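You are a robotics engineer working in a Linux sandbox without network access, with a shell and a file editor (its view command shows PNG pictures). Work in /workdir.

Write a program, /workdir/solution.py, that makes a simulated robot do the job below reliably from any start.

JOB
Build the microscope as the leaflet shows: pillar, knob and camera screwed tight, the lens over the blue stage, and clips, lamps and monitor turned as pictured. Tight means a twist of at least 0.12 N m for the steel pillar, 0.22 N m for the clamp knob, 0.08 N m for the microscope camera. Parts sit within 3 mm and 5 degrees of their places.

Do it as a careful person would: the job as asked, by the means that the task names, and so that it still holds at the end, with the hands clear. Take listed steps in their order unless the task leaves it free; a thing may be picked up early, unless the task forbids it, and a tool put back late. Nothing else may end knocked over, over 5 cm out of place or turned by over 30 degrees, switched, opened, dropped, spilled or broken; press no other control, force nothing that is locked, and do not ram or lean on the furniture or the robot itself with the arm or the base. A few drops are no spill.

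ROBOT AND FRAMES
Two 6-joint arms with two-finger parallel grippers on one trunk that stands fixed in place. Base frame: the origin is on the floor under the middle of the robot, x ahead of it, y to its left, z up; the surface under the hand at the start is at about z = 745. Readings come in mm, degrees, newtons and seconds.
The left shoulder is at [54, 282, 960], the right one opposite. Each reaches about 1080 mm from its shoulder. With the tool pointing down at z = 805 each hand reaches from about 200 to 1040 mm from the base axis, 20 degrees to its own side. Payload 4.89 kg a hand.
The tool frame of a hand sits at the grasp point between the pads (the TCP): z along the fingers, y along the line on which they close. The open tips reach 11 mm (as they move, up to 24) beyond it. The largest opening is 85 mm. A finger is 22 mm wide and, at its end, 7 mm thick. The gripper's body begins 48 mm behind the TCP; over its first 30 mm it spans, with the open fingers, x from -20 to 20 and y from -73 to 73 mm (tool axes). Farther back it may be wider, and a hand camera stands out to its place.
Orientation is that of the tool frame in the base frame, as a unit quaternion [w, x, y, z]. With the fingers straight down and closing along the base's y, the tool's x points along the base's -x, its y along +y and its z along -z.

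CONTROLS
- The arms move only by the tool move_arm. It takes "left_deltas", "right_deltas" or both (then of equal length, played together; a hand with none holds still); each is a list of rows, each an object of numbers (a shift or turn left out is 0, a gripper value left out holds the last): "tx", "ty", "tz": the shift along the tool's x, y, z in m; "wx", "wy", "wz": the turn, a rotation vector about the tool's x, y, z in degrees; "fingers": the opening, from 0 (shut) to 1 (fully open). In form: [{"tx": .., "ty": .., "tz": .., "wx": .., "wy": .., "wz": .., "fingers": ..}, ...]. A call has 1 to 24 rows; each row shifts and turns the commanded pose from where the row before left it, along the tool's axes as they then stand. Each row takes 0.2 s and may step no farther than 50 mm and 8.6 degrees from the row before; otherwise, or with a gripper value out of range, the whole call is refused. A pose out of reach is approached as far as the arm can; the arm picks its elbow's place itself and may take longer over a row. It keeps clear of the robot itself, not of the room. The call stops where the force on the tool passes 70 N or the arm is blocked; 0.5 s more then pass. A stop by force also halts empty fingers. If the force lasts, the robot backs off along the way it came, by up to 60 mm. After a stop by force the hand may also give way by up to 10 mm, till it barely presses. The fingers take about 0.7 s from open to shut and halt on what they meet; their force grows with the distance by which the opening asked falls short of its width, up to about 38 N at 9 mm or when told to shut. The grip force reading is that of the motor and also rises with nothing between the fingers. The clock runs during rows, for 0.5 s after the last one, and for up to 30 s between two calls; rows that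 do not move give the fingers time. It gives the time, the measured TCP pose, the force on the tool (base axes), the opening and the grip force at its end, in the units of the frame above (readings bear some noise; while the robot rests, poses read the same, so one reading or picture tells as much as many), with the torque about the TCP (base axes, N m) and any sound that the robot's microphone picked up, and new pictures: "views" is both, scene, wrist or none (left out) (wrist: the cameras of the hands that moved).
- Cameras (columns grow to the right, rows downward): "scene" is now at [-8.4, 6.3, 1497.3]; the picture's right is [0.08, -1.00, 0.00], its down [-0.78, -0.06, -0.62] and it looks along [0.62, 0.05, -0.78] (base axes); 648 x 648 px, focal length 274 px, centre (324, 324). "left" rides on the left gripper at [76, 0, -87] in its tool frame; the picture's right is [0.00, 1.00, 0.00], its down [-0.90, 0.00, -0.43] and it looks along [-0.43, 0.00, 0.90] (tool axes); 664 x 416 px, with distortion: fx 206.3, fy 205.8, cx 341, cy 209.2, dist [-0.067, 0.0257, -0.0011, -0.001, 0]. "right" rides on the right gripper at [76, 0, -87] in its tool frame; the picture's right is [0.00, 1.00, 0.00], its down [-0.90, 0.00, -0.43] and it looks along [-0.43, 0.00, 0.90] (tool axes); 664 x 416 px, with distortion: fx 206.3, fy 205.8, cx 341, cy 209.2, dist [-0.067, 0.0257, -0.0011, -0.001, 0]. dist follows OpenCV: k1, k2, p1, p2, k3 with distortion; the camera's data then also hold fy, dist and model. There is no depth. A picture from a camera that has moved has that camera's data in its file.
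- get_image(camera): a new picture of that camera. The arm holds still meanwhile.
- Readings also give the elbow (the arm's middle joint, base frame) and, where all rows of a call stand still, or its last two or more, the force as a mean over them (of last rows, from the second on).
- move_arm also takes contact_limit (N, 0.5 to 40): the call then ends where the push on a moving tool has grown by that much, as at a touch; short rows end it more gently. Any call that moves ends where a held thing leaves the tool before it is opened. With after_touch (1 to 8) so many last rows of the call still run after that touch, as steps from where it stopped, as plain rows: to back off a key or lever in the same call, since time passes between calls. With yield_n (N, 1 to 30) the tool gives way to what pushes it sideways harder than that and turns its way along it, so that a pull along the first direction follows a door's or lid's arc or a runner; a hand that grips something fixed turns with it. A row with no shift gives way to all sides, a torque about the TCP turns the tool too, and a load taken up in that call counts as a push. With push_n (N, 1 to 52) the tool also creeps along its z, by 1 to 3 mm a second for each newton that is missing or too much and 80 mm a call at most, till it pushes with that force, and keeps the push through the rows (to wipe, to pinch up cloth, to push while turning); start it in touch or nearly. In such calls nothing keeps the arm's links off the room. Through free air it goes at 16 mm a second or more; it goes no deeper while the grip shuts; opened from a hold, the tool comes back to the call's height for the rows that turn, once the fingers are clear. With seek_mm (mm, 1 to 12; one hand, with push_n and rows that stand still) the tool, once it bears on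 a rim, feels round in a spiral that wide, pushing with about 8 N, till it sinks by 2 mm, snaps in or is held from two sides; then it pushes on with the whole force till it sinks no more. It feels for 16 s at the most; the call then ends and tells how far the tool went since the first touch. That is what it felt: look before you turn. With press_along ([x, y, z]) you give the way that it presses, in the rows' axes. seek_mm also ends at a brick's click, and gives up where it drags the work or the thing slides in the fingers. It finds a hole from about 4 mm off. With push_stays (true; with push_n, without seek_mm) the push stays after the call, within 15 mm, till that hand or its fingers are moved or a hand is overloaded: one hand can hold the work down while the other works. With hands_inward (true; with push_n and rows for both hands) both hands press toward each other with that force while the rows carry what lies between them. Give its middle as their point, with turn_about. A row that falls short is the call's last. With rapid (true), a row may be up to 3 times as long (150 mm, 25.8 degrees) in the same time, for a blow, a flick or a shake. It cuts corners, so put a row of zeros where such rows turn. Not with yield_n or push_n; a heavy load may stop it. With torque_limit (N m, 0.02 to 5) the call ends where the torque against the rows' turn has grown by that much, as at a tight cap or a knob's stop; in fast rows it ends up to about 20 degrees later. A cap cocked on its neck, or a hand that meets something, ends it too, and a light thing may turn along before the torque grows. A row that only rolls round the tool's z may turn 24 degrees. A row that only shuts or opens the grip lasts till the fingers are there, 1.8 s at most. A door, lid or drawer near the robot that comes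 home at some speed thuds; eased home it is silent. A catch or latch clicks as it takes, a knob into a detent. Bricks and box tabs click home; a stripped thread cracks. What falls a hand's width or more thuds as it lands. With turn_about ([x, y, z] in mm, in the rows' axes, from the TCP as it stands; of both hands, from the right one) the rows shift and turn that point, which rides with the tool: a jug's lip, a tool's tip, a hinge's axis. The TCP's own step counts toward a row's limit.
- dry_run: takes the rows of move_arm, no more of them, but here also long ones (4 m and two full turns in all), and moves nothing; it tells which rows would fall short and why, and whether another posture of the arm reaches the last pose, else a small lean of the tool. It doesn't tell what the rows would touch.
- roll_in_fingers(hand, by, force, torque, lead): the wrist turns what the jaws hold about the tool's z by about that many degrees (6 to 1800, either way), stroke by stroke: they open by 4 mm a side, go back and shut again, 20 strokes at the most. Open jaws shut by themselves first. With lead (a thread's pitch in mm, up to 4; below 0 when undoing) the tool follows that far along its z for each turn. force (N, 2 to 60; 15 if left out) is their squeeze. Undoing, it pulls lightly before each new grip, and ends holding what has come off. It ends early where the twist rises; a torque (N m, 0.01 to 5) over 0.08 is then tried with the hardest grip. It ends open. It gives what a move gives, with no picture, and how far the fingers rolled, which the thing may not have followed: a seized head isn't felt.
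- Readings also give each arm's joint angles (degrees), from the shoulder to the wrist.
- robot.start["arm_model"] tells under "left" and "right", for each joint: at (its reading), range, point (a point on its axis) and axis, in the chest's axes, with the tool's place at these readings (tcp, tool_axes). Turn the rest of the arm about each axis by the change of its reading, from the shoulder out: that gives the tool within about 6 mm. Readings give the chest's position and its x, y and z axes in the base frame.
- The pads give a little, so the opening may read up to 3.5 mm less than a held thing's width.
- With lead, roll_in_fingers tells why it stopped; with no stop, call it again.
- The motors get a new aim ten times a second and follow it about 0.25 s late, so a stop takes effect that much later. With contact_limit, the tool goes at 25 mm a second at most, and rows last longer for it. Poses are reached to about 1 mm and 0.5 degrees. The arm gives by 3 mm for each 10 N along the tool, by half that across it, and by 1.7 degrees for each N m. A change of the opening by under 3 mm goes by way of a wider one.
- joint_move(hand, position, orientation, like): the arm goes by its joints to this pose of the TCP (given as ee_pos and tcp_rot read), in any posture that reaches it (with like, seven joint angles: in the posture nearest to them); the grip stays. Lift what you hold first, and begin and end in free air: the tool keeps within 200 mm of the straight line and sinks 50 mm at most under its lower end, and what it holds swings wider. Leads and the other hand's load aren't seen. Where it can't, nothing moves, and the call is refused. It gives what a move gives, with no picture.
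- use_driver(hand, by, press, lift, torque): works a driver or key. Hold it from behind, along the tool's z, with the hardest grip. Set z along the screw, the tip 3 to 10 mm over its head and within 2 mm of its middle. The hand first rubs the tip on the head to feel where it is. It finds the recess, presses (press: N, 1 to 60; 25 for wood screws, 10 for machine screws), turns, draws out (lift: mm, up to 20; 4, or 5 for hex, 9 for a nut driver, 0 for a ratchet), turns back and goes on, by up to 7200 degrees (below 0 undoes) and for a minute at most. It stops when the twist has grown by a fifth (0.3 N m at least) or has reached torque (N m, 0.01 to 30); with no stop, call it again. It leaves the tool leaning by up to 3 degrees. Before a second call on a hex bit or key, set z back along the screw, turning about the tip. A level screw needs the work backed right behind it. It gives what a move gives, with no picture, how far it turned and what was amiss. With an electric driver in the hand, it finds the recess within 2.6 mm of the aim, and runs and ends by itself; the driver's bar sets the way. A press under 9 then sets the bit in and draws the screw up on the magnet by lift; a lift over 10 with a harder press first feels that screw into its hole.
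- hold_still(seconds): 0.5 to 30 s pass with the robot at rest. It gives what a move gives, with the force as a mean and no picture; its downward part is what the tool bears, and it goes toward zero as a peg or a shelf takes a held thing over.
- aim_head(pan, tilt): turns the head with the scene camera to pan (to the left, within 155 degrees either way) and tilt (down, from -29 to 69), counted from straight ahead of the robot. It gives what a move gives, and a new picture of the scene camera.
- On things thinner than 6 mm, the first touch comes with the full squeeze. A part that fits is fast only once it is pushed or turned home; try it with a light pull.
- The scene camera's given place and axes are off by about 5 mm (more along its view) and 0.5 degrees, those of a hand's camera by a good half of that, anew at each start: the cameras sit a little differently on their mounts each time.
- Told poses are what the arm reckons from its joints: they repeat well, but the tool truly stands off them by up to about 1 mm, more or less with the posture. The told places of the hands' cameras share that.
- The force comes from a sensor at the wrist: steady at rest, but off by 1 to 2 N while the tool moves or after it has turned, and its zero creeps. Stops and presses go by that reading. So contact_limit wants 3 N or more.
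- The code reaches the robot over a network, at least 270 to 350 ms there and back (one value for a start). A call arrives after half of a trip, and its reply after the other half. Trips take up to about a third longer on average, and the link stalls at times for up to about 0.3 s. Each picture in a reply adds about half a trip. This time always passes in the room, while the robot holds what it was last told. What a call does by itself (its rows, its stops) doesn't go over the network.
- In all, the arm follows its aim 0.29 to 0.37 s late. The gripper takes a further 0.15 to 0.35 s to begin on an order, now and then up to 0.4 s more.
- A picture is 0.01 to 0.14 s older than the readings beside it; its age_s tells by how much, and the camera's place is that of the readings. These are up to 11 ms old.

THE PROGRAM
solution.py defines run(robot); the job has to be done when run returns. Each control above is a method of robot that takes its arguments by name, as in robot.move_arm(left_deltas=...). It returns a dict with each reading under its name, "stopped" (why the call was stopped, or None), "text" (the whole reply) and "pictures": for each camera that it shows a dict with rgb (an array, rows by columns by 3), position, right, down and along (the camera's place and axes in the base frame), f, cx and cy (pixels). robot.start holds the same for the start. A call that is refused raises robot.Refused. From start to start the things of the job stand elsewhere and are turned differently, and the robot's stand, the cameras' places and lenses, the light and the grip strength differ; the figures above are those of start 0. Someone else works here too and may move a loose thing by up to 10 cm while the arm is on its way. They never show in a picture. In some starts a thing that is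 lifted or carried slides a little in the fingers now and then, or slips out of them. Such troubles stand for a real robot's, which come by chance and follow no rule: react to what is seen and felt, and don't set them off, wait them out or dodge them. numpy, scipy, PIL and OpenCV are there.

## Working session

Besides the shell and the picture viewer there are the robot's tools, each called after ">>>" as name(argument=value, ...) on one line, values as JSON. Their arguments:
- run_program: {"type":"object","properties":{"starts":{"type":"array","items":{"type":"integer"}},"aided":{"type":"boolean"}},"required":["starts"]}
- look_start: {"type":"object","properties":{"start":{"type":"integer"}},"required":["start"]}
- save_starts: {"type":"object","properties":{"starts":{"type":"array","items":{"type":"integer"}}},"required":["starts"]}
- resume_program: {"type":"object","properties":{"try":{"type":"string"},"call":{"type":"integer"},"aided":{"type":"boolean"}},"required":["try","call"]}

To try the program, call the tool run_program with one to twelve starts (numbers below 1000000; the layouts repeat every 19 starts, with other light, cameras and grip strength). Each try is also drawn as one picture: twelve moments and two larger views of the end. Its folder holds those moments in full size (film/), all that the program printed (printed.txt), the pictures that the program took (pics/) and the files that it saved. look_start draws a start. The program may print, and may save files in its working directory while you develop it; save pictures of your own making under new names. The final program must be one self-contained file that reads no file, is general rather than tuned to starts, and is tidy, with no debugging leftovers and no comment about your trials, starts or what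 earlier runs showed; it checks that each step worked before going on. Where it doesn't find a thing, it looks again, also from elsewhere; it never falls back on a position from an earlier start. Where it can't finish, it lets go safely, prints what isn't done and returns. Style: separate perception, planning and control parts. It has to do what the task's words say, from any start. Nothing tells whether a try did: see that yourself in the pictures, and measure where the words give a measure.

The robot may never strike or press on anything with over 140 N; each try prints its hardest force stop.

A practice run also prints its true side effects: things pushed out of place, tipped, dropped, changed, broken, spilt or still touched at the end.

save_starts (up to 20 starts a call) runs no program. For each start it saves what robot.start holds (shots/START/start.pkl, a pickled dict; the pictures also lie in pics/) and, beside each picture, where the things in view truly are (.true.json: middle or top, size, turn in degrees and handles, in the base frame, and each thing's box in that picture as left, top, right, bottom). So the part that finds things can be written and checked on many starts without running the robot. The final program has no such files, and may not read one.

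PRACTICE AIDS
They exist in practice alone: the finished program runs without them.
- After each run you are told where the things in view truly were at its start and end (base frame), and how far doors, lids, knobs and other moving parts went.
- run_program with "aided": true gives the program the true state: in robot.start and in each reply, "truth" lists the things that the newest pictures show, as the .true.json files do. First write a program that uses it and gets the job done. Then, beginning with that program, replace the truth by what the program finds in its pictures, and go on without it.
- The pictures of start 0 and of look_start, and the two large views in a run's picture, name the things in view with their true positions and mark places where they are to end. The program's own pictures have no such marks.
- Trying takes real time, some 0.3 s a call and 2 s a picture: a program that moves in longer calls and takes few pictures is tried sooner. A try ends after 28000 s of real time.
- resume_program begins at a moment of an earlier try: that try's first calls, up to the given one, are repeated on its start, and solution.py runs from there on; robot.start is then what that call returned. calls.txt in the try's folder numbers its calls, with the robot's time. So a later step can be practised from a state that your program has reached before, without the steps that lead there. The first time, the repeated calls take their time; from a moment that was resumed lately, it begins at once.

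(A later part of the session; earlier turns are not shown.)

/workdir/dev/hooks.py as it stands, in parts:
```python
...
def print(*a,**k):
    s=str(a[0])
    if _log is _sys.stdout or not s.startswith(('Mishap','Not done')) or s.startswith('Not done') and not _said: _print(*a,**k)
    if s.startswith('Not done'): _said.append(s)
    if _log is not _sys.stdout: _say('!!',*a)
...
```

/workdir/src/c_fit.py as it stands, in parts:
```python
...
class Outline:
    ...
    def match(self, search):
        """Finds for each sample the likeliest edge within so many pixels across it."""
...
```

```bash
cd /workdir && cat src/k_fitter.py src/l_job.py
```

```text
# ======================================================================================
# Control: handling the parts
# ======================================================================================

HOVER = 16          # height of a part over its host before it goes on
SHALLOW = 2.6       # the finger tips feel for the floor before they take a part that is no deeper between them
REGRIP_COST = 5.5   # a dearer way to the seat is worse than setting the part down and taking it anew


class Fitter:
    """Takes parts, puts them on their seats, turns them and screws them tight."""

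    def __init__(self, lookout):
        self.lookout, self.world = lookout, lookout.world
        self.spoilt = []    # arms and tool poses with which a grip went wrong

    def spaces(self, thing, place=None):
        place = thing.middle if place is None else place
        return {arm: (self.lookout.space(arm, thing), self.lookout.arm_cost(arm, place)) for arm in self.lookout.arms}

    def workable(self, plans, thing, hover):
        """The first of the plans for which there are clear paths that the arm can follow, or None."""
        failed = self.spoilt[-3:]
        for plan in plans:
            if len(failed) > 25:
                break
            hold, arm = plan.hold, plan.arm
            take, leave = plan.take.pose @ hold.tool, plan.leave.pose @ hold.tool
            if any(other is arm and sum(gap(pose, bad)) < 12 for other, bad in failed for pose in (take, leave)):
                continue
            space, back = self.lookout.space(arm, thing), shift(z=-standoff(hold, thing.shape))
            loaded = np.vstack([hand_balls(hold.width), balls(carry(inverse(hold.tool), thing.shape.skin), 0)])
            if not (space.way_out(take @ back, hand_balls(plan.take.opening), 3)
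                    and (not hover or space.way_out(shift(z=3) @ take, loaded, 3)) and self.in_reach(arm, take, back)):
                failed.append((arm, take))
            elif not (space.way_out(leave @ back, hand_balls(plan.leave.opening), 3)
                      and (not hover or space.way_out(shift(z=hover) @ leave, loaded, 3))
                      and self.in_reach(arm, leave, back)):
                failed.append((arm, leave))
            else:
                return plan
        return None

    def in_reach(self, arm, tool, back):
        self.lookout.use(arm)
        return arm.can_reach([shift(z=60) @ tool @ back, tool @ back, tool, shift(z=100) @ tool])

    def ways_to_seat(self, thing, slot, pose, limit):
        """Plans for taking a part from this pose straight to its seat."""
        lying = replace(thing, pose=pose)
        return transfers(lying, fitting_holds(lying, self.world), self.spaces(thing, lying.middle),
                         seat_goals(self.world, thing, slot), limit)

    def ways_down(self, thing, pose, goals_for, limit=np.inf):
        """Plans for taking a part from this pose to a free place."""
        lying = replace(thing, pose=pose)
        holds = holds_of(lying, thing.kind.grips, self.world)
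        return transfers(lying, holds, self.spaces(thing, lying.middle), goals_for, limit)

    def way_aside(self, thing, slot):
        """A plan for setting a part down, if possible so that it can next be stood upright or taken to its seat."""
        world, kind, verdicts = self.world, thing.kind, {}
        anyhow, upright = rest_goals(world, thing), rest_goals(world, thing, [(0.0, UPRIGHT)])

        def leads_on(plan):
            pose = world.laid_flat(kind, plan.leave.pose)
            key = tuple(np.round(4 * pose[:3, 1 if kind.period else 2:]).ravel())
            if key not in verdicts and len(verdicts) < 40:
                sequels = [self.ways_to_seat(thing, slot, pose, REGRIP_COST - 0.5)]
                sequels += [self.ways_down(thing, pose, upright)] * (kind.stands and bool(abs(pose[2, 2]) < 0.5))
                verdicts[key] = any(self.workable(itertools.islice(plans, 10), thing, HOVER) for plans in sequels)
            return verdicts.get(key)

        righting = self.ways_down(thing, thing.pose, upright, REGRIP_COST + 3 * thing.set_downs)
        first, second = itertools.tee(self.ways_down(thing, thing.pose, anyhow))
        choices = [righting] * (kind.stands and bool(thing.pose[2, 2] < 0.9))
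        choices += [filter(leads_on, itertools.islice(first, 600)), second]
        return next(filter(None, (self.workable(plans, thing, HOVER) for plans in choices)), None)

    def bring(self, thing, slot):
        """Takes a loose part to its slot, or else to a place where it can be gripped better."""
        kind, views = thing.kind, self.study(thing)

        def to_seat(limit):
            return self.workable(self.ways_to_seat(thing, slot, thing.pose, limit), thing, kind.entry + HOVER)

        plan = to_seat(REGRIP_COST + 3 * thing.set_downs)
        aside = not plan and self.way_aside(thing, slot)
        plan = plan or aside or to_seat(4 * REGRIP_COST)
        if not plan:
            raise Mishap(f"there is no way to take the {kind.name}")
        self.pick(plan, thing, views)
        if aside:
            self.set_down(plan)
        else:
            self.put_on(plan, slot)

    def make_room(self, thing):
        """Sets aside the nearest part that crowds this one, and tells whether there was one."""
        distances = {other: other.distance(thing.skin()).min() for other in self.world.loose_parts
                     if other is not thing and other.kind is not MONITOR}
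        for other in sorted((other for other in distances if distances[other] < 45), key=distances.get):
            views = self.study(other)
            if plan := self.workable(self.ways_down(other, other.pose, rest_goals(self.world, other)), other, HOVER):
                self.pick(plan, other, views)
                self.set_down(plan)
                return True
        return False

    def way_on(self, arm, goals_for, hover, lift=0):
        """A plan for the part that is in the hand, or None. With a lift, the part is left so far above its goal."""
        space, hold = self.lookout.space(arm), arm.hold
        goals = [(cost + tilt_cost(goal @ hold.tool), shift(z=lift) @ goal) for cost, goal in goals_for(arm, hold)]
        stations = (station(space, arm.load.at(goal), hold, held=True)
                    for cost, goal in sorted(goals, key=lambda option: option[0]) if np.isfinite(cost))
        for leave in itertools.islice(filter(None, stations), 20):
            tool, back = leave.pose @ hold.tool, shift(z=-standoff(hold, arm.load.shape))
            if any(space.paths(arm.aimed, shift(z=hover) @ tool, arm.carried)) and self.in_reach(arm, tool, back):
                return Transfer(arm, hold, leave=leave)
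        return None

    def unload(self, arm, slot=None):
        """Goes on with a part that is still in the hand after a mishap: to its slot, or else to a free place."""
        thing, world = arm.load, self.world
        if plan := slot and self.way_on(arm, seat_goals(world, thing, slot), thing.kind.entry + HOVER):
            return self.put_on(plan, slot)
        choices = itertools.product((rest_goals(world, thing), goals_as_held(world, thing, arm.carried)), (0, 8))
        if plan := next(filter(None, (self.way_on(arm, goals, HOVER, lift) for goals, lift in choices)), None):
            return self.set_down(plan)
        arm.creep(shift(z=TABLE_HEIGHT - arm.aimed[2, 3]) @ arm.aimed, 2)
        return self.let_go(Transfer(arm, arm.hold, leave=Station(thing.pose, arm.hold.width + 12, 0)), thing)

    def study(self, thing):
        """Looks closely at a loose part before it is handled. Gives the views."""
        before = thing.score
        views = self.lookout.examine(thing)
        self.expect(thing, views, before)
        return views

    def expect(self, thing, views, before):
        """Makes sure that a part, which had this score before, and its neighbours are still in their places."""
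        gone = [thing] * bool(thing.score < np.clip(0.7 * before, POSSIBLE, LIKELY))
        gone += [other for other in self.world.gone_from(views[-1]) if other is not thing]
        if gone:
            self.lookout.lose(gone, views[-1:])
            raise Mishap(f"the {gone[0].kind.name} was not where it had been seen")

    def approach(self, plan, thing):
        """Brings the open fingers before a part, and gives the view from there."""
        self.lookout.use(plan.arm)
        tool = thing.pose @ plan.hold.tool @ shift(z=-standoff(plan.hold, thing.shape))
        plan.arm.set_fingers(plan.take.opening)
        self.lookout.go(plan.arm, [tool])
        return self.lookout.look(plan.arm)

    def reach_round(self, plan, thing):
        """Slides the open fingers round a part."""
        arm, tool = plan.arm, thing.pose @ plan.hold.tool
        arm.travel([tool @ shift(z=6 - standoff(plan.hold, thing.shape))], 8)
        if not (arm.creep(tool @ shift(z=-12), 3) and arm.creep(tool, 1.5, 4)):
            if gap(arm.pose, tool)[0] > 2.5:
                self.spoilt.append((arm, tool))
                raise Mishap(f"the fingers met something on their way round the {thing.kind.name}")
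            arm.follow([shift(z=1) @ arm.aimed])

    def close_on(self, plan, thing):
        if not plan.arm.pinch(plan.hold.width):
            self.spoilt.append((plan.arm, thing.pose @ plan.hold.tool))
            plan.arm.set_fingers(plan.take.opening)
            raise Mishap(f"the fingers did not close on the {thing.kind.name} as they should")

    def pick(self, plan, thing, views):
        arm, planned, before = plan.arm, thing.pose, thing.score
        views = [view for view in views if view.camera is arm.camera] + [self.approach(plan, thing)]
        self.world.confirm(thing, views)
        self.expect(thing, views, before)
        if max(gap(planned, thing.pose)) > 5:
            raise Mishap(f"the {thing.kind.name} lies otherwise than it seemed")
        self.reach_round(plan, thing)
        tips = carry(thing.pose @ plan.hold.tool, tip_reach(plan.hold.width) * Z)
        if thing.skin()[:, 2].max() - tips[2] < SHALLOW:
            arm.set_fingers(plan.hold.width + 5)
            arm.creep(shift(z=-4) @ arm.aimed, 0.4, 3)
        grip = arm.pose
        self.close_on(plan, thing)
        off = inverse(thing.pose @ plan.hold.tool) @ grip
        arm.load, arm.hold = thing, replace(plan.hold, tool=plan.hold.tool @ shift(off[0, 3], 0, off[2, 3]))
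        space = self.lookout.space(arm)
        rise = 24 if space.is_clear([grip, shift(z=120) @ grip], arm.carried, 3, leaving=True) else 3
        arm.haven = shift(z=rise) @ arm.aimed
        arm.travel([arm.haven], 4)

    def look_with_load(self, arm, goal):
        """Takes a view and finds in it how the load lies in the fingers, which has to suit the goal."""
        view, load = self.lookout.look(arm), arm.load
        view.load, expected = None, load.pose
        load.pose = pose_in_hand(load, arm.hold.grip, view)
        arm.hold = replace(arm.hold, tool=inverse(load.pose) @ arm.pose)
        view.load = load.at(load.pose)
        if max(gap(expected, load.pose)) > 5 and not station(self.lookout.space(arm), load.at(goal), arm.hold, True):
            raise Mishap(f"the {load.kind.name} slid in the fingers")
        return view

    def let_go(self, plan, thing):
        arm, arm.load = plan.arm, None
        arm.set_fingers(plan.hold.width - 2, plan.hold.width + 3, plan.leave.opening)
        arm.travel([arm.aimed @ shift(z=-standoff(plan.hold, thing.shape))], 8)

    def set_down(self, plan):
        arm, thing, goal = plan.arm, plan.arm.load, plan.leave.pose
        self.lookout.go(arm, [shift(z=HOVER) @ goal @ arm.hold.tool])
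        self.look_with_load(arm, goal)
        arm.travel([shift(z=8) @ goal @ arm.hold.tool], 5)
        arm.creep(shift(z=-3) @ goal @ arm.hold.tool, 0.8, 3.5)
        self.let_go(plan, thing)
        thing.pose, thing.set_downs = self.world.laid_flat(thing.kind, goal), thing.set_downs + 1

    def put_on(self, plan, slot):
        arm, thing, world, kind = plan.arm, plan.arm.load, self.world, slot.kind
        on_seat = inverse(shift(z=kind.proud) @ world.seat(slot)) @ plan.leave.pose
        host = world.all_of(slot.host)[0]

        def tool_at(height):
            return shift(z=height) @ world.seat(slot) @ on_seat @ arm.hold.tool

        self.lookout.go(arm, [tool_at(kind.entry + HOVER + rise) for rise in (30, 0)])
        for height in (HOVER, 5):
            world.track(host, [self.look_with_load(arm, plan.leave.pose)])
            self.lookout.make_sure_of_base()
            arm.travel([tool_at(kind.entry + height)], 8)
        height = self.lower(arm, kind, tool_at(0))
        thing.slot = slot
        self.let_go(plan, thing)
        thing.pose = shift(z=height if kind.thread else 0) @ canonical(kind, world.seat(slot) @ on_seat)

    def lower(self, arm, kind, seated):
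        """Pushes the load gently down to its seat, feeling for the hole if it catches. Gives the height that is left."""
        def height():
            return arm.pose[2, 3] - seated[2, 3]

        def down_to(level, step):
            drop = arm.aimed[2, 3] - seated[2, 3] - level
            return drop < 0.5 or arm.creep(shift(z=-drop) @ arm.aimed, step)

        home, start = kind.proud + np.clip((kind.entry - kind.proud) / 2, 1.8, 3), arm.aimed
        for _ in range(4):
            stages = [(max(kind.entry - 19, kind.proud - 1.5), 1), (kind.proud + 8, 3), (kind.proud - 1.5, 1)]
            if all(down_to(*stage) for stage in stages) or height() < home:
                return height()
            caught = height()
            arm.seek(8)
            if height() < min(home, caught - 1):
                return height()
            if height() > max(caught - 1, kind.entry - 2):
                arm.travel([shift(z=4) @ arm.aimed, start], 2)
        raise Mishap(f"the {kind.name} does not go down to its seat")

    def inspect(self, thing, count):
        """Looks at a built-in part and refits it."""
        views = self.lookout.views_of(thing, count)
        self.world.track_seated(thing, views)
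        self.lookout.make_sure_of_base()
        return views

    def swivel(self, thing, angle, views):
        """Turns a part on its pin, by the whole angle or as far as one hold allows."""
        kind = thing.kind
        clamped = kind is FOCUS_ARM and len(self.world.carried_by(thing)) > 1
        shares = (1, 0.7, 0.5, 0.3) if abs(angle) > 30 else (1,)
        goals = [(3 * (1 - share), thing.pose @ turn(share * angle * Z)) for share in shares]

        def turned(plan):
            return angle * shares[[goal is plan.leave.pose for _, goal in goals].index(True)]

        def sweeps(plan):
            tools = [pose @ plan.hold.tool for pose in [thing.pose] + arc(thing.pose, turned(plan), 8)]
            return can_sweep(self.lookout.space(plan.arm, thing), tools, hand_balls(plan.hold.width))

        holds = holds_of(thing, LEVER_GRIPS if clamped else kind.grips[:2], self.world)
        plans = transfers(thing, holds, self.spaces(thing), lambda arm, hold: goals)
        plan = self.workable(filter(sweeps, plans), thing, 0)
        if not plan:
            raise Mishap(f"there is no way to turn the {kind.name}")
        self.grip_seated(plan, thing, views)
        self.close_on(plan, thing)
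        held = inverse(thing.pose) @ plan.arm.aimed
        poses = arc(thing.pose, turned(plan), 0.5 if clamped else 4)
        plan.arm.follow([pose @ held for pose in poses])
        self.world.move(thing, poses[-1])
        thing.swivels += 1
        self.let_go(plan, thing)

    def grip_seated(self, plan, thing, views):
        views = [view for view in views if view.camera is plan.arm.camera] + [self.approach(plan, thing)]
        self.world.track(thing, views)
        self.lookout.make_sure_of_base()
        self.reach_round(plan, thing)

    def screw(self, thing, views, jammed=False):
        """Screws a part down till it takes its thread's torque; one that jammed on the way is undone a little first."""
        kind, thread = thing.kind, thing.kind.thread

        def stay(arm, hold):
            return [(abs(arm.kinematics.roll_of(thing.pose @ hold.tool) - 60) / 60, thing.pose)]

        holds = [hold for hold in holds_of(thing, kind.grips, self.world) if hold.lean < 1]
        plan = self.workable(transfers(thing, holds, self.spaces(thing), stay), thing, 0)
        if not plan:
            raise Mishap(f"there is no way to screw the {kind.name}")
        arm = plan.arm
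        self.grip_seated(plan, thing, views)
        seat = self.world.seat(thing.slot)
        arm.travel([frame(thing.pose[:3, 0], Z, [*seat[:2, 3], thing.pose[2, 3]]) @ plan.hold.tool], 3)
        if jammed:
            arm.roll(-360, replace(thread, torque=3 * thread.torque))
        calls = int(np.ceil(kind.proud / thread.pitch / 2)) + (0 if thread.press else 2)
        tight = any(arm.roll(720, thread) and arm.roll(45, thread) for _ in range(calls))
        if thread.press and not tight:
            tight = self.bear_down_and_twist(plan, thread.press) > thread.torque
        arm.travel([arm.aimed @ shift(z=-standoff(plan.hold, thing.shape))], 8)
        self.world.move(thing, frame(arm.pose[:3, 0], Z, seat[:3, 3]) if kind.period else seat)
        thing.tight = tight
        if not tight:
            raise Mishap(f"the {kind.name} did not come tight")

    @staticmethod
    def bear_down_and_twist(plan, force):
        """Tightens a square part whose host would turn along if it were not pressed down. Gives the twist that it took."""
        arm, clear_of_corners = plan.arm, 1.6 * plan.hold.width
        arm.set_fingers(clear_of_corners)
        if arm.kinematics.roll_of(arm.pose) < -60:
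            arm.travel([arm.aimed @ turn(-90 * Z)])
        push = float(np.clip(force + arm.force[2], 1, 2 * force))
        twist = arm.press_and_twist(push) if arm.pinch(plan.hold.width) else arm.torque[2]
        arm.set_fingers(clear_of_corners)
        return twist - arm.torque[2]


# ======================================================================================
# The job
# ======================================================================================

ATTEMPTS = 16       # actions spent on one step of the leaflet before it is given up
SEAT_SLACK, TILT_SLACK = 2.2, 4.5
MISTURNED = "is not turned as pictured"


def work_order():
    """The leaflet's steps, with a second look at earlier ones wherever the work since may have disturbed them."""
    for count, slot in enumerate(LEAFLET_STEPS):
        if slot.kind is PILLAR:
            yield from (step for step in LEAFLET_STEPS[:count - 1] if step.slack)
        yield slot
        if slot.kind in (KNOB, CAMERA):
            yield from (step for step in LEAFLET_STEPS if step.kind is FOCUS_ARM)


class Job:
    """Works through the leaflet, and looks at each step's result before it goes on."""

    def __init__(self, robot):
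        self.robot = robot
        self.lookout = Lookout(robot)
        self.world, self.fitter = self.lookout.world, Fitter(self.lookout)

    def misturn(self, thing):
        """The angle by which a built-in part still has to be turned, if that is more than its slot allows."""
        angle = heading((inverse(thing.pose) @ self.world.seat(thing.slot))[:2, 0])
        return angle if thing.slot.slack and abs(angle) > thing.slot.slack else 0.0

    def sits_well(self, thing, proud=0.0):
        """Whether a part stands upright on its seat, or at most so much above it."""
        off = thing.pose[:3, 3] - self.world.seat(thing.slot)[:3, 3]
        upright = angle_between(thing.pose[:3, 2], Z) < TILT_SLACK + proud
        return upright and max(norm(off[:2]), off[2] - proud) < SEAT_SLACK

    def fault(self, slot):
        thing = self.world.built_in(slot)
        if thing is None:
            return "is not in its place"
        if slot.kind.thread and not thing.tight:
            return "is not tight"
        return MISTURNED if self.misturn(thing) else None

    def fetch(self, slot):
        """Brings a part for the slot. After repeated mishaps it clears the part's surroundings, or searches anew."""
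        for _ in range(2):
            if not self.world.loose(slot.kind):
                self.lookout.survey()
        parts = self.world.loose(slot.kind)
        if not parts:
            raise Impasse(f"no {slot.kind.name} is to be seen")
        thing = max(parts, key=lambda part: (-part.mishaps, part.set_downs, part.score))
        thing.mishaps += 1
        if thing.mishaps % 4:
            self.fitter.bring(thing, slot)
            thing.mishaps = 0
        elif not self.fitter.make_room(thing):
            self.lookout.lose([thing], refuted=[thing])

    def check(self, thing):
        """Looks whether a part sits on its seat; if not, it counts as loose again. Gives the views."""
        kind = thing.kind
        for count in (2, 3):
            views = self.fitter.inspect(thing, count)
            seen = thing.score > (POSSIBLE / 2 if thing.proven else POSSIBLE)
            if seen and self.sits_well(thing, kind.proud * bool(kind.thread and not thing.tight)):
                thing.proven = True
                return views
        thing.proven = False
        if thing.score > POSSIBLE and thing.tight:
            thing.tight = False
            self.fitter.screw(thing, views, jammed=True)
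        elif thing.score > POSSIBLE and len(self.world.carried_by(thing)) == 1:
            thing.slot = None
        else:
            self.lookout.lose(self.world.carried_by(thing), views)
        raise Mishap(f"the {kind.name} was not on its seat")

    def advance(self, slot):
        """Does the next thing that a step of the leaflet needs, and tells whether the step was already done."""
        thing, arm = self.world.built_in(slot), self.lookout.active
        if arm and arm.load:
            arm.load.mishaps += 1
            self.fitter.unload(arm, slot if arm.load.kind is slot.kind and arm.load.mishaps % 5 else None)
        elif thing is None:
            self.fetch(slot)
        else:
            views = self.check(thing)
            if slot.kind.thread and not thing.tight:
                self.fitter.screw(thing, views)
            elif angle := self.misturn(thing):
                lag = np.copysign(slot.slack / 2, angle) * (thing.mishaps % 3)
                thing.mishaps += 1
                self.fitter.swivel(thing, angle + lag, views)
            else:
                thing.mishaps = 0
                return True
        return False

    def recover(self, mishap, slot):
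        """Takes the working hand back into free air, and looks for what it has lost."""
        arm, fallen = self.lookout.active, None
        if isinstance(mishap, Slip):
            fallen, arm.load = arm.load, None
            arm.set_fingers(arm.hold.width + 8)
        if arm:
            arm.travel([shift(z=30) @ arm.aimed if arm.haven is None else arm.haven], 8)
        if fallen:
            seat = self.world.seat(slot)
            if fallen.kind is slot.kind and norm((canonical(fallen.kind, fallen.pose) - seat)[:2, 3]) < 4:
                fallen.slot, fallen.pose = slot, frame(fallen.pose[:3, 0], Z, seat[:3, 3] + fallen.kind.proud * Z)
            else:
                self.lookout.lose([fallen])

    def complete(self, slot, attempts=ATTEMPTS):
        """Works on a step till it is seen to be done, and tells whether it is."""
        trouble = None
        for _ in range(attempts):
            try:
                if trouble:
                    mishap, trouble = trouble, None
                    self.recover(mishap, slot)
                if self.advance(slot):
                    return True
            except (Mishap, self.robot.Refused) as mishap:
                print(f"Mishap: {mishap}.")
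                trouble = mishap
            if isinstance(trouble, Impasse):
                break
        return False

    def true_up(self):
        """Goes over the parts that have to point a certain way, till none of them needs another touch."""
        for _ in range(3):
            swivels = [thing.swivels for thing in self.world.assembly]
            for slot in (slot for slot in LEAFLET_STEPS if slot.slack):
                self.complete(slot, ATTEMPTS // 3)
            if swivels == [thing.swivels for thing in self.world.assembly]:
                break

    def withdraw(self):
        """Sets down what is still in a hand, and takes the hand away from the work."""
        arm = self.lookout.active
        for _ in range(3):
            try:
                if arm and arm.load:
                    self.fitter.unload(arm)
                return self.lookout.use(None)
            except (Mishap, self.robot.Refused) as mishap:
                print(f"Mishap: {mishap}.")
                arm.load = None if isinstance(mishap, Slip) else arm.load

    def do(self):
        self.lookout.wake()
        if all(self.complete(slot) or self.fault(slot) == MISTURNED for slot in work_order()):
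            self.true_up()
        self.withdraw()
        for slot in LEAFLET_STEPS:
            if self.fault(slot):
                print(f"Not done: the {slot.kind.name} {self.fault(slot)}.")


def run(robot):
    cv2.setNumThreads(1)
    Job(robot).do()
```

```bash
cd /workdir && for d in runs/019* runs/020* runs/021*; do echo -n "$d: "; awk '/==  focus arm/{f=1} /==  clamp knob/{f=0} f&&/touch|lowered|seated|SEEK/' $d/trace.txt | sed -e 's/seated  //; s/sc0\.[0-9]* tilt0 err\[[^]]*\]//; s/^ *[0-9]* *//' | cut -c1-62 | tr '\n' ';' | cut -c1-330; echo; done
```

```text
runs/019_start57: touch 4.6 short [-0.5  0.6 -0.7];SEEK [ -0.5  -0.9 -12.9];lowered -0.3 force [-0.2  0.3  0. ];focus arm  truetilt2 dyaw-0.3 off seat [-0.4 0. -2. -0. 0. -1.;focus arm  truetilt2 dyaw0.6 off seat [-0.5 -0. -1.2 -0. 0. -0;touch 16.5 short [ 1.1 -0.1  0. ];SEEK [ -2.2   2.4 -13.1];lowered 4.2 force [ 15.1 -10.8   5.5];brass washer 

runs/019_start58: 
runs/019_start62: 
runs/019_start65: 
runs/019_start69: touch 2.1 short [ 0.6 -0.1  0.2];lowered 0.5 force [ 0.7 -0.5  1.5];focus arm  truetilt2 dyaw-0.3 off seat [ 0.1 0.2 -0.7 0. 0. 0.;touch 3.2 short [0.6 0.  1.9];lowered 4.0 force [0.6 0.  1.9];brass washer  truetilt2 off seat [ 0.2 -0.2 1.9 0.  0. -147.3];

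runs/019_start71: lowered 0.3 force [-0.6 -0.4  0.5];focus arm  truetilt2 dyaw0.0 off seat [-0.1 -0. -2.3 -0. 0. 0.;touch 3.6 short [0.2 1.5 2.3];lowered 4.4 force [0.2 1.5 2.3];brass washer  truetilt2 off seat [-0. -0. 1.8 0. 0. 96.1];

runs/019_start73: 
runs/019_start75: 
runs/020_start59: lowered -0.3 force [0.1 0.1 2.5];focus arm  truetilt2 dyaw0.2 off seat [ 0.1 0.1 -1.8 -0. -0. 0;touch 16.7 short [-1.5 -0.3  0.5];SEEK [ -1.4   1.8 -13.4];lowered 4.1 force [-0.2 -1.7  2.4];brass washer  truetilt2 off seat [ 0. 0.4 1.8 -0. -0. 68.4];

runs/020_start60: touch 2.1 short [-0.3 -0.4  0.2];lowered 0.5 force [ 0.4 -0.9  1.3];focus arm  truetilt2 dyaw0.1 off seat [ 0.1 0. -1.2 -0. -0. 0.;touch 1.9 short [0.7 0.6 0.7];lowered 2.7 force [0.7 0.6 0.7];brass washer  truetilt2 off seat [-0.3 0.1 1.6 -0. 0. 64.2];

runs/020_start63: touch 2.2 short [-0.5 -1.  -1.5];lowered 0.7 force [ 0.5 -3.9 -1.8];focus arm  truetilt2 dyaw-0.0 off seat [-0.3 -0.2 -2.3 -0. 0. ;

runs/020_start77: lowered -0.3 force [-0.4 -0.4  2.1];focus arm  truetilt2 dyaw0.1 off seat [-0.1 0.1 -1.7 -0. -0. 0;touch 3.4 short [-0.2  1.4 -0.1];lowered 4.2 force [-0.2  1.4 -0.1];brass washer  truetilt2 off seat [ 0. -0.1 1.4 -0. 0. 108.8];

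runs/020_start81: touch 1.4 short [-0.7 -1.2  0.3];lowered -0.2 force [-0.6 -0.9  0.4];focus arm  truetilt2 dyaw0.4 off seat [ 0.4 -0.2 -1.7 0. -0. -;touch 3.1 short [-0.5 -0.4  0.9];lowered 3.9 force [-0.5 -0.4  0.9];brass washer  truetilt2 off seat [-0.2 -0.2 1.7 -0. 0. 81.5];

runs/020_start84: lowered 1.1 force [-2.1  0.6  5.3];focus arm  truetilt2 dyaw0.6 off seat [ 0.1 0.1 -0.9 -0. -0. -;touch 2.6 short [ 1.1 -0.3  1.3];lowered 3.4 force [ 1.1 -0.3  1.3];brass washer  truetilt2 off seat [ 0.1 0.1 1.2 -0. 0. 101.5];

runs/020_start92: touch 8.2 short [ 0.8  1.6 -5.6];SEEK [  0.3   1.4 -18. ];lowered -1.8 force [ 0.3 -4.9 11.5];focus arm  truetilt2 dyaw0.3 off seat [-0.3 -0.1 -1.4 0. 0. -1;focus arm  truetilt2 dyaw-0.1 off seat [-0.4 -0.2 -1.2 0. 0. -;touch 3.5 short [ 0.4 -0.2  1.2];lowered 4.3 force [ 0.4 -0.2  1.2];brass washer  truetilt2 off seat [ 0.2 -0.

runs/020_start94: touch 2.0 short [-0.6 -0.4  0.6];lowered 0.5 force [-1.1 -0.6  0.2];focus arm  truetilt2 dyaw0.7 off seat [-0. 0. -1.2 0. -0. -0.3;touch 2.9 short [0.3 0.5 0.8];lowered 3.7 force [0.3 0.5 0.8];brass washer  truetilt2 off seat [-0. -0.3 1.1 -0. -0. 53. ];

runs/021_start103: touch 2.9 short [-0.3 -0.3  0.2];lowered 1.4 force [-1.2  0.1  0.3];focus arm  truetilt2 dyaw-0.2 off seat [ 0.4 -0.1 -0.8 0. -0. ;touch 3.4 short [-0.3 -0.1  1.2];lowered 4.2 force [-0.3 -0.1  1.2];brass washer  truetilt2 off seat [ 0. -0. 2.7 0. -0. -16. ];brass washer  truetilt2 off seat [ 0.2 0. 2.6 0. -0. -16. ];lowered 1.7

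runs/021_start61: lowered -0.1 force [ 0.4 -0.2  3.8];focus arm  truetilt2 dyaw0.3 off seat [ 0.3 0.1 -1.1 0. -0. 0.;touch 3.5 short [-1.1 -1.4  0.1];lowered 4.3 force [-1.1 -1.4  0.1];brass washer  truetilt2 off seat [ 0.2 -0. 1.8 -0. -0. 46.6];

runs/021_start64: lowered -1.3 force [-3.   0.7 -0.1];focus arm  truetilt2 dyaw0.1 off seat [ 0.2 0. -2. 0. -0. 0.1];touch 3.0 short [ 1.1 -0.9  2.2];lowered 3.8 force [ 1.1 -0.9  2.2];brass washer  truetilt2 off seat [ 0.3 -0.1 1.4 -0. 0. 51.3];

runs/021_start67: lowered -0.6 force [-1.7 -0.6  2.5];focus arm  truetilt2 dyaw0.8 off seat [ 0.4 -0. -1.4 -0. -0. 0;touch 15.6 short [1.1 1.  0.6];SEEK [  1.4  -1.8 -12.4];lowered 4.0 force [2.  5.  8.8];brass washer  truetilt2 off seat [-0.3 -0.1 2.2 -0. 0. 74.5];

runs/021_start70: touch 2.3 short [0.4 0.9 0. ];lowered 0.7 force [ 2.2 -6.1 -3.7];focus arm  truetilt2 dyaw-0.4 off seat [ 0.1 -0.1 -0.8 -0. 0. ;touch 3.9 short [-1.   0.2  1. ];lowered 4.7 force [-1.   0.2  1. ];brass washer  truetilt2 off seat [ 0.1 -0.  2.4 -0. -0. -150.3;brass washer  truetilt2 off seat [ 0.3 -0.  2.1 -0.1 -0. -150.;

runs/021_start72: lowered 0.1 force [0.  2.5 4.4];focus arm  truetilt2 dyaw-0.4 off seat [ 0.4 0.2 -2.1 -0. -0. ;touch 2.9 short [-1.  -0.6  1.3];lowered 3.7 force [-1.  -0.6  1.3];brass washer  truetilt2 off seat [ 0.3 -0.1 1.8 -0. 0. 58.2];

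runs/021_start74: touch 2.3 short [-0.3  0.3 -1.5];SEEK [-0.3  0.  -9.5];lowered 0.7 force [-0.8  0.2 -0.5];focus arm sc0.61 tilt2 err[-0.3 -0.3  0. ] truetilt2 dyaw-0.1 ;focus arm sc0.59 tilt2 err[ 0.4  0.5 -0.7] truetilt2 dyaw0.0 o;lowered 1.8 force [-1.   1.1  2.6];brass washer sc0.68 tilt2 err[-0.6 -0.  -0.8] truetilt2 off se;

runs/021_start82: touch 2.7 short [-0.8 -0.9 -0.1];lowered 1.2 force [ 0.8  2.8 -7. ];focus arm  truetilt2 dyaw0.2 off seat [-0.3 -0.3 -2.1 -0. 0. 0;touch 4.3 short [ 2.3 -2.3  2.3];lowered 5.0 force [ 2.3 -2.3  2.3];brass washer  truetilt2 off seat [ 0.1 -0.1 1.7 -0.  0. -123.9;
```

```bash
cd /workdir && cat src/i_arm.py && sed -n 1,212p src/b_kit.py | grep -n "Kind(\|Slot(\|Thread(" | cut -c1-220
```

```text
# ======================================================================================
# Control: one arm
# ======================================================================================

MOST_ROWS = 24
LONGEST_STEP, WIDEST_TURN = 45.0, 8.4


class Mishap(Exception):
    """A step went otherwise than planned."""


class Impasse(Mishap):
    """Trying again would not help."""


class Slip(Mishap):
    """The held part has left the fingers."""


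def row_between(a, b):
    change = inverse(a) @ b
    return dict(zip(("tx", "ty", "tz", "wx", "wy", "wz"), map(float, [*change[:3, 3] / 1000, *rotvec_of(change)])))


class Arm:
    """Moves one arm. Rows count from the commanded pose, which the robot doesn't tell, so `aim` keeps track of it."""

    def __init__(self, robot, side):
        self.robot, self.side = robot, side
        self.kinematics = Kinematics(robot.start["arm_model"][side], np.array(robot.start["chest position"]))
        self.camera = Camera()
        self.load, self.hold = None, None
        self.haven = None       # the last pose in free air, to go back to after a mishap
        self.note(robot.start)
        self.aim = self.told

    def note(self, reply):
        w, x, y, z = reply[f"{self.side}_tcp_rot"]
        self.told = shift(*reply[f"{self.side}_ee_pos"]) @ turn(Rotation.from_quat([x, y, z, w]).as_rotvec(degrees=True))
        self.opening = reply[f"{self.side}_opening"]
        self.force, self.torque = (np.array(reply[f"{self.side}_{name}"]) for name in ("wrist_force", "torque"))

    @property
    def pose(self):
        return self.camera.bias @ self.told

    @property
    def aimed(self):
        return self.camera.bias @ self.aim

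    @property
    def hand(self):
        return Body(gripper_shape(round(self.opening)), self.pose)

    @property
    def carried(self):
        """Balls, in the tool's frame, that cover the hand and its load."""
        load = [balls(carry(inverse(self.hold.tool), self.load.shape.skin), 0)] if self.load else []
        return np.vstack([hand_balls(round(self.opening))] + load)

    def send(self, rows, **options):
        reply = self.robot.move_arm(**{f"{self.side}_deltas": rows}, **options)
        self.note(reply)
        if self.load:
            self.load.pose = self.pose @ inverse(self.hold.tool)
        return reply

    def check_load(self):
        if self.load and self.opening < self.hold.width - min(6, self.hold.width * 0.7):
            raise Slip(f"the {self.load.kind.name} slipped out of the fingers")

    def follow(self, poses, **options):
        """Sends the tool through the poses, and tells whether it got to the last one without a touch."""
        aims = [self.aim]
        for pose in poses:
            aims += between(aims[-1], inverse(self.camera.bias) @ pose, LONGEST_STEP, WIDEST_TURN)
        for first in range(0, len(aims) - 1, MOST_ROWS):
            stretch = aims[first:first + MOST_ROWS + 1]
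            reply = self.send([row_between(a, b) for a, b in zip(stretch, stretch[1:])], **options)
            stop, self.aim = reply["stopped"], stretch[-1]
            if stop and "row's line" in stop:
                line = [pose for a, b in zip(stretch, stretch[1:]) for pose in [a] + between(a, b, 0.1, 0.1)]
                self.aim = min(line, key=lambda pose: norm((pose - self.told) * [50, 50, 50, 1]))
            elif stop:
                self.aim = self.told
            if stop and "asked" in stop:
                return False
            if stop:
                self.send([{}] * 4)
            self.check_load()
            if stop:
                raise Mishap(stop)
            if "out of reach" in reply["text"] and max(gap(self.aim, self.told)) > 4:
                self.haven = self.camera.bias @ stretch[0]
                raise Mishap("a pose was out of reach")
        return True

    def travel(self, corners, step=35.0):
        """Goes by the corners through free air. The longer the way, the more the aim is corrected by the readings."""
        poses = [self.aimed]
        for corner in corners:
            if max(gap(poses[-1], corner)) > 0.3:
                poses += self.kinematics.route(poses[-1], corner, step)
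        self.follow(poses[1:] + poses[-1:])
        length = sum(gap(a, b)[0] for a, b in zip(poses, poses[1:]))
        error = inverse(self.aim) @ self.told
        self.aim = self.aim @ shift(*error[:3, 3] * (0.35 + 0.55 * ramp(length, 30, 300))) @ turn(0.35 * rotvec_of(error))

    def creep(self, goal, step, force=5.0):
        """Goes straight toward the goal till something is touched; tells whether it got there."""
        return self.follow(between(self.aimed, goal, step, 2.0), contact_limit=force)

    def set_fingers(self, *openings):
        self.send([{"fingers": float(np.clip(opening / FULL_OPENING, 0, 1))} for opening in openings] + [{}])

    def pinch(self, width):
        """Shuts the fingers gently, and tells whether they met something of this width."""
        self.set_fingers(*(width + spare for spare in (3.5, 0, -4, -12)))
        self.send([{}])
        return -min(4.5, 0.7 * width) < self.opening - width < 2.5

    def seek(self, force):
        """Feels round for the hole under the load and pushes the load into it."""
        down = [float(part) for part in -self.pose[2, :3]]
        self.send([{}] * 4, push_n=force, seek_mm=3.5, press_along=down)
        self.aim = self.told
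        self.check_load()

    def roll(self, angle, thread):
        """Screws what is between the fingers, and tells whether it came tight."""
        reply = self.robot.roll_in_fingers(hand=self.side, by=angle, force=30, torque=thread.torque,
                                           lead=float(np.copysign(thread.pitch, angle)))
        self.note(reply)
        self.aim = self.told
        if reply["stopped"] and "twist" not in reply["stopped"]:
            raise Mishap(reply["stopped"])
        return bool(reply["stopped"])

    def press_and_twist(self, force):
        """Turns what the fingers hold by a little while bearing on it, and gives the wrist's torque at the end."""
        self.send([{"wz": 1.5}] * 20, push_n=force, push_stays=True)
        self.aim = self.told
        return self.torque[2]

    def can_reach(self, corners):
        """Asks the robot whether the arm gets to these poses without meeting itself."""
        poses = [self.aimed]
        for corner in corners:
            if max(gap(poses[-1], corner)) > 0.3:
                poses += self.kinematics.route(poses[-1], corner, 400, 100)[2:-3] + [corner]
        rows = [row_between(a, b) for a, b in zip(poses, poses[1:])][:MOST_ROWS] or [{}]
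        return "fall short" not in self.robot.dry_run(**{f"{self.side}_deltas": rows})["text"]

    def picture(self, floors):
        picture = self.send([{}], views="wrist")["pictures"][self.side]
        self.check_load()
        return View(picture, self.camera, Body(self.hand.shape, self.told), floors)
123:TABLE = Kind("table", Shape([Block((-312, 312), (-625, 625), (-1, 0), "table")], 15.0), period=180)
124:LEAFLET = Kind("leaflet", Shape([Block((0, 300), (-210, 210), (-2, 0), "white", pose=turn(-62 * Y)),
127:PEG_BOARD = Kind("peg board", board(110, [(x, y, 28) for x in (-85, 20) for y in (-22.5, 42.5)] + [(-10, 109.5, 28)],
129:PARTS_BOARD = Kind("parts board", board(120, [(-85, 97.5, 22)]), period=180)
130:BASE = Kind("base", Shape([
135:PLATE = Kind("stage plate", Shape([post(0, 5.8, 28.5, "blue")]), rests=(UPRIGHT, ON_SIDE), period=0, reversible=True,
137:CLIP = Kind("stage clip", Shape([post(0, 18, 7, "steel", bore=2.9), Block((5, 36), (-4.6, 4.6), (6.3, 7.3), "steel")],
145:LAMP = Kind("spot lamp", Shape(lamp_solids(), 1.5), rests=(ON_SIDE, ON_OTHER_SIDE, UPRIGHT),
150:PILLAR = Kind("steel pillar", Shape([post(0, 130, 10, "steel", bore=4), post(130, 146, 3.7, "steel")]),
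152:              lean=61, entry=12, proud=6, thread=Thread(1.5, 0.2), balance=(0, 0, 66), clarity=0.8)
153:SLEEVE = Kind("spacer sleeve", Shape([post(0, 90, 15, "dark", bore=10.5)]), rests=(UPRIGHT, ON_SIDE), period=0,
157:FOCUS_ARM = Kind("focus arm", Shape([
163:WASHER = Kind("brass washer", Shape([post(0, 3, 16.7, "brass", bore=4.2)], 1.5), rests=(UPRIGHT, ON_SIDE), period=0,
165:KNOB = Kind("clamp knob", Shape([post(0, 5.4, 11, "dark", bore=4, rims="a"), post(5.4, 19, 17.2, "dark", bore=4)], 1.5),
167:            entry=13, proud=8, thread=Thread(1.25, 0.3), twins=(turn(180 * X, 9.5 * Z),))
168:LENS = Kind("zoom lens", Shape([post(0, 61, 17.3, "dark"), post(61, 73.5, 23, "steel"), post(73.5, 87, 15, "dark"),
173:CAMERA = Kind("microscope camera", Shape([Block((-22, 22), (-22, 22), (6, 46), "red", soft=3),
177:              entry=5.5, proud=2.5, thread=Thread(0.8, 0.12, press=16),
179:MONITOR = Kind("small monitor", Shape([post(0, 50, 8, "dark", bore=3.3), Block((-54, 54), (-8, 8), (50, 118), "grey",
202:    Slot(PLATE, BASE, shift(z=19)),
203:    *(Slot(CLIP, BASE, facing_stage(s * 52, 0), 2.5) for s in (-1, 1)),
204:    *(Slot(LAMP, BASE, facing_stage(s * 66, 52), 2.5) for s in (-1, 1)),
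205:    Slot(PILLAR, BASE, shift(0, 100, 27)),
206:    Slot(SLEEVE, PILLAR, shift()),
207:    Slot(FOCUS_ARM, PILLAR, shift(z=90), 0.9),
208:    Slot(WASHER, FOCUS_ARM, shift(z=40)),
209:    Slot(KNOB, FOCUS_ARM, shift(z=43)),
210:    Slot(LENS, FOCUS_ARM, shift(0, -100, -37.5)),
211:    Slot(CAMERA, LENS, shift(z=87.5)),
212:    Slot(MONITOR, FOCUS_ARM, shift(78.5, 0, 13.8), 2.5))
```

```bash
cd /workdir && cat > dev/seatstat.py <<'E'
import re,glob,sys,numpy as np,collections
D=collections.defaultdict(list);L=collections.defaultdict(list)
for pat in sys.argv[1:]:
  for f in sorted(glob.glob('/workdir/runs/%s*/trace.txt'%pat)):
    rolled=set();cur=None
    for l in open(f):
        m=re.match(r' *\d+ ==  (.*) cpu',l)
        if m: cur=m[1]
        if ' roll ' in l: rolled.add(cur)
        m=re.match(r' *\d+ lowered (\S+)',l)
        if m: L[cur].append(float(m[1]))
        m=re.match(r' *\d+ seated  (.*?) sc(\S+) tilt(\S+) err\[(.*?)\].*off seat \[(.*)\]',l)
        if m:
            o=[float(x) for x in m[5].split()]
            D[m[1]+('+' if m[1] in rolled else '')].append([float(m[2]),float(m[3]),np.hypot(*o[:2]),o[2]])
np.set_printoptions(precision=2,suppress=True,linewidth=200)
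for k,v in D.items():
    v=np.array(v); print('%-20s n%3d'%(k,len(v)),'score',np.percentile(v[:,0],[0,5,50]),'tilt',np.percentile(v[:,1],[95,100]),'xy',np.percentile(v[:,2],[50,95,100]),'z',np.percentile(v[:,3],[0,5,50,95,100]))
for k,v in L.items(): print(k,np.sort(v))
E
python3 dev/seatstat.py 020 021
```

```text
stage plate          n 16 score [0.54 0.61 0.67] tilt [0. 0.] xy [0.42 0.84 0.95] z [-0.4  -0.18  0.3   0.62  0.7 ]
stage clip           n124 score [0.3  0.38 0.52] tilt [1. 1.] xy [0.29 0.54 0.63] z [-1.9 -1.5 -0.5  0.4  0.8]
spot lamp            n137 score [0.52 0.55 0.64] tilt [3. 4.] xy [0.45 0.89 1.14] z [-2.9 -1.7 -0.7  0.1  0.8]
steel pillar         n 17 score [0.38 0.4  0.5 ] tilt [0. 0.] xy [0.1  0.29 0.32] z [5.3  5.54 6.   7.94 8.5 ]
steel pillar+        n 16 score [0.46 0.47 0.51] tilt [0. 0.] xy [0.22 0.36 0.36] z [-1.1  -0.58 -0.05  0.3   0.3 ]
spacer sleeve        n 16 score [0.57 0.58 0.66] tilt [0. 0.] xy [0.32 0.43 0.45] z [-0.9  -0.6  -0.1   0.43  0.5 ]
focus arm            n 99 score [0.39 0.42 0.52] tilt [2. 2.] xy [0.81 1.52 2.12] z [-2.3  -1.71 -0.4   0.91  1.7 ]
brass washer         n 23 score [0.59 0.61 0.68] tilt [0. 2.] xy [0.28 0.44 0.45] z [-0.3   1.11  1.8   2.88  2.9 ]
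clamp knob           n 14 score [0.58 0.6  0.67] tilt [0.35 1.  ] xy [0.14 0.63 1.26] z [6.4  7.64 8.6  9.11 9.3 ]
clamp knob+          n 14 score [0.55 0.55 0.61] tilt [0.35 1.  ] xy [0.14 0.54 1.12] z [-1.2  -0.22  0.65  1.2   1.2 ]
zoom lens            n 14 score [0.34 0.34 0.37] tilt [0.7 2. ] xy [0.4  0.65 0.67] z [-1.1  -0.97  0.5   1.17  1.5 ]
microscope camera    n 15 score [0.48 0.5  0.54] tilt [1. 1.] xy [0.45 2.26 2.5 ] z [1.2  1.62 2.6  3.32 3.6 ]
microscope camera+   n 16 score [0.43 0.45 0.52] tilt [2. 2.] xy [0.5  2.63 2.7 ] z [-0.8  -0.8  -0.15  0.62  1.  ]
small monitor        n 42 score [0.35 0.41 0.61] tilt [0. 1.] xy [0.3  0.7  0.82] z [-1.9  -1.19 -0.2   0.4   0.7 ]
stage plate [-0.6  0.2  0.3  0.3  0.6  0.7  0.9  1.   1.   1.   1.4  1.5  1.5  1.6  1.6  1.7]
stage clip [-1.7 -1.2 -1.1 -0.9 -0.8 -0.8 -0.8 -0.8 -0.5 -0.5 -0.5 -0.5 -0.4 -0.3 -0.3 -0.2 -0.2 -0.2 -0.1 -0.1 -0.1  0.   0.1  0.1  0.1  0.2  0.3  0.3  0.6  0.6  0.8  1.5]
spot lamp [-1.7 -1.7 -1.3 -1.2 -1.1 -1.1 -1.  -1.  -0.7 -0.7 -0.7 -0.6 -0.6 -0.5 -0.5 -0.4 -0.4 -0.3 -0.3 -0.2 -0.   0.1  0.1  0.1  0.2  0.2  0.2  0.3  0.4  1.   1.1  1.6]
steel pillar [4.7 5.8 6.  6.  6.  6.1 6.1 6.1 6.1 6.3 6.3 6.3 6.4 6.5 6.7 8.9]
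spacer sleeve [-1.6 -1.5 -1.4 -1.4 -1.3 -1.  -0.9 -0.6 -0.5 -0.4 -0.3 -0.2 -0.1  0.2  0.5  2.4]
focus arm [-1.8 -1.3 -0.6 -0.3 -0.3 -0.2 -0.1  0.1  0.5  0.5  0.7  0.7  0.7  1.1  1.2  1.4]
brass washer [0.7 1.7 1.8 2.7 3.1 3.4 3.7 3.7 3.8 3.9 4.  4.1 4.2 4.2 4.3 4.3 4.7 5. ]
clamp knob [ 6.8  7.9  8.5  8.5  8.5  8.5  8.5  8.6  8.7  9.   9.1  9.1  9.8 10.1]
zoom lens [-0.5 -0.2 -0.1  0.1  0.2  0.5  0.6  0.8  0.8  0.9  1.2  1.5  2.1  2.8]
microscope camera [1.3 1.4 1.5 1.6 2.  2.3 2.4 2.4 2.4 2.4 2.4 2.5 2.8 3.2]
small monitor [-1.6 -1.5 -0.5 -0.4 -0.1  0.1  0.2  0.3  0.3  0.4  0.5  0.7  0.7  0.9]
```

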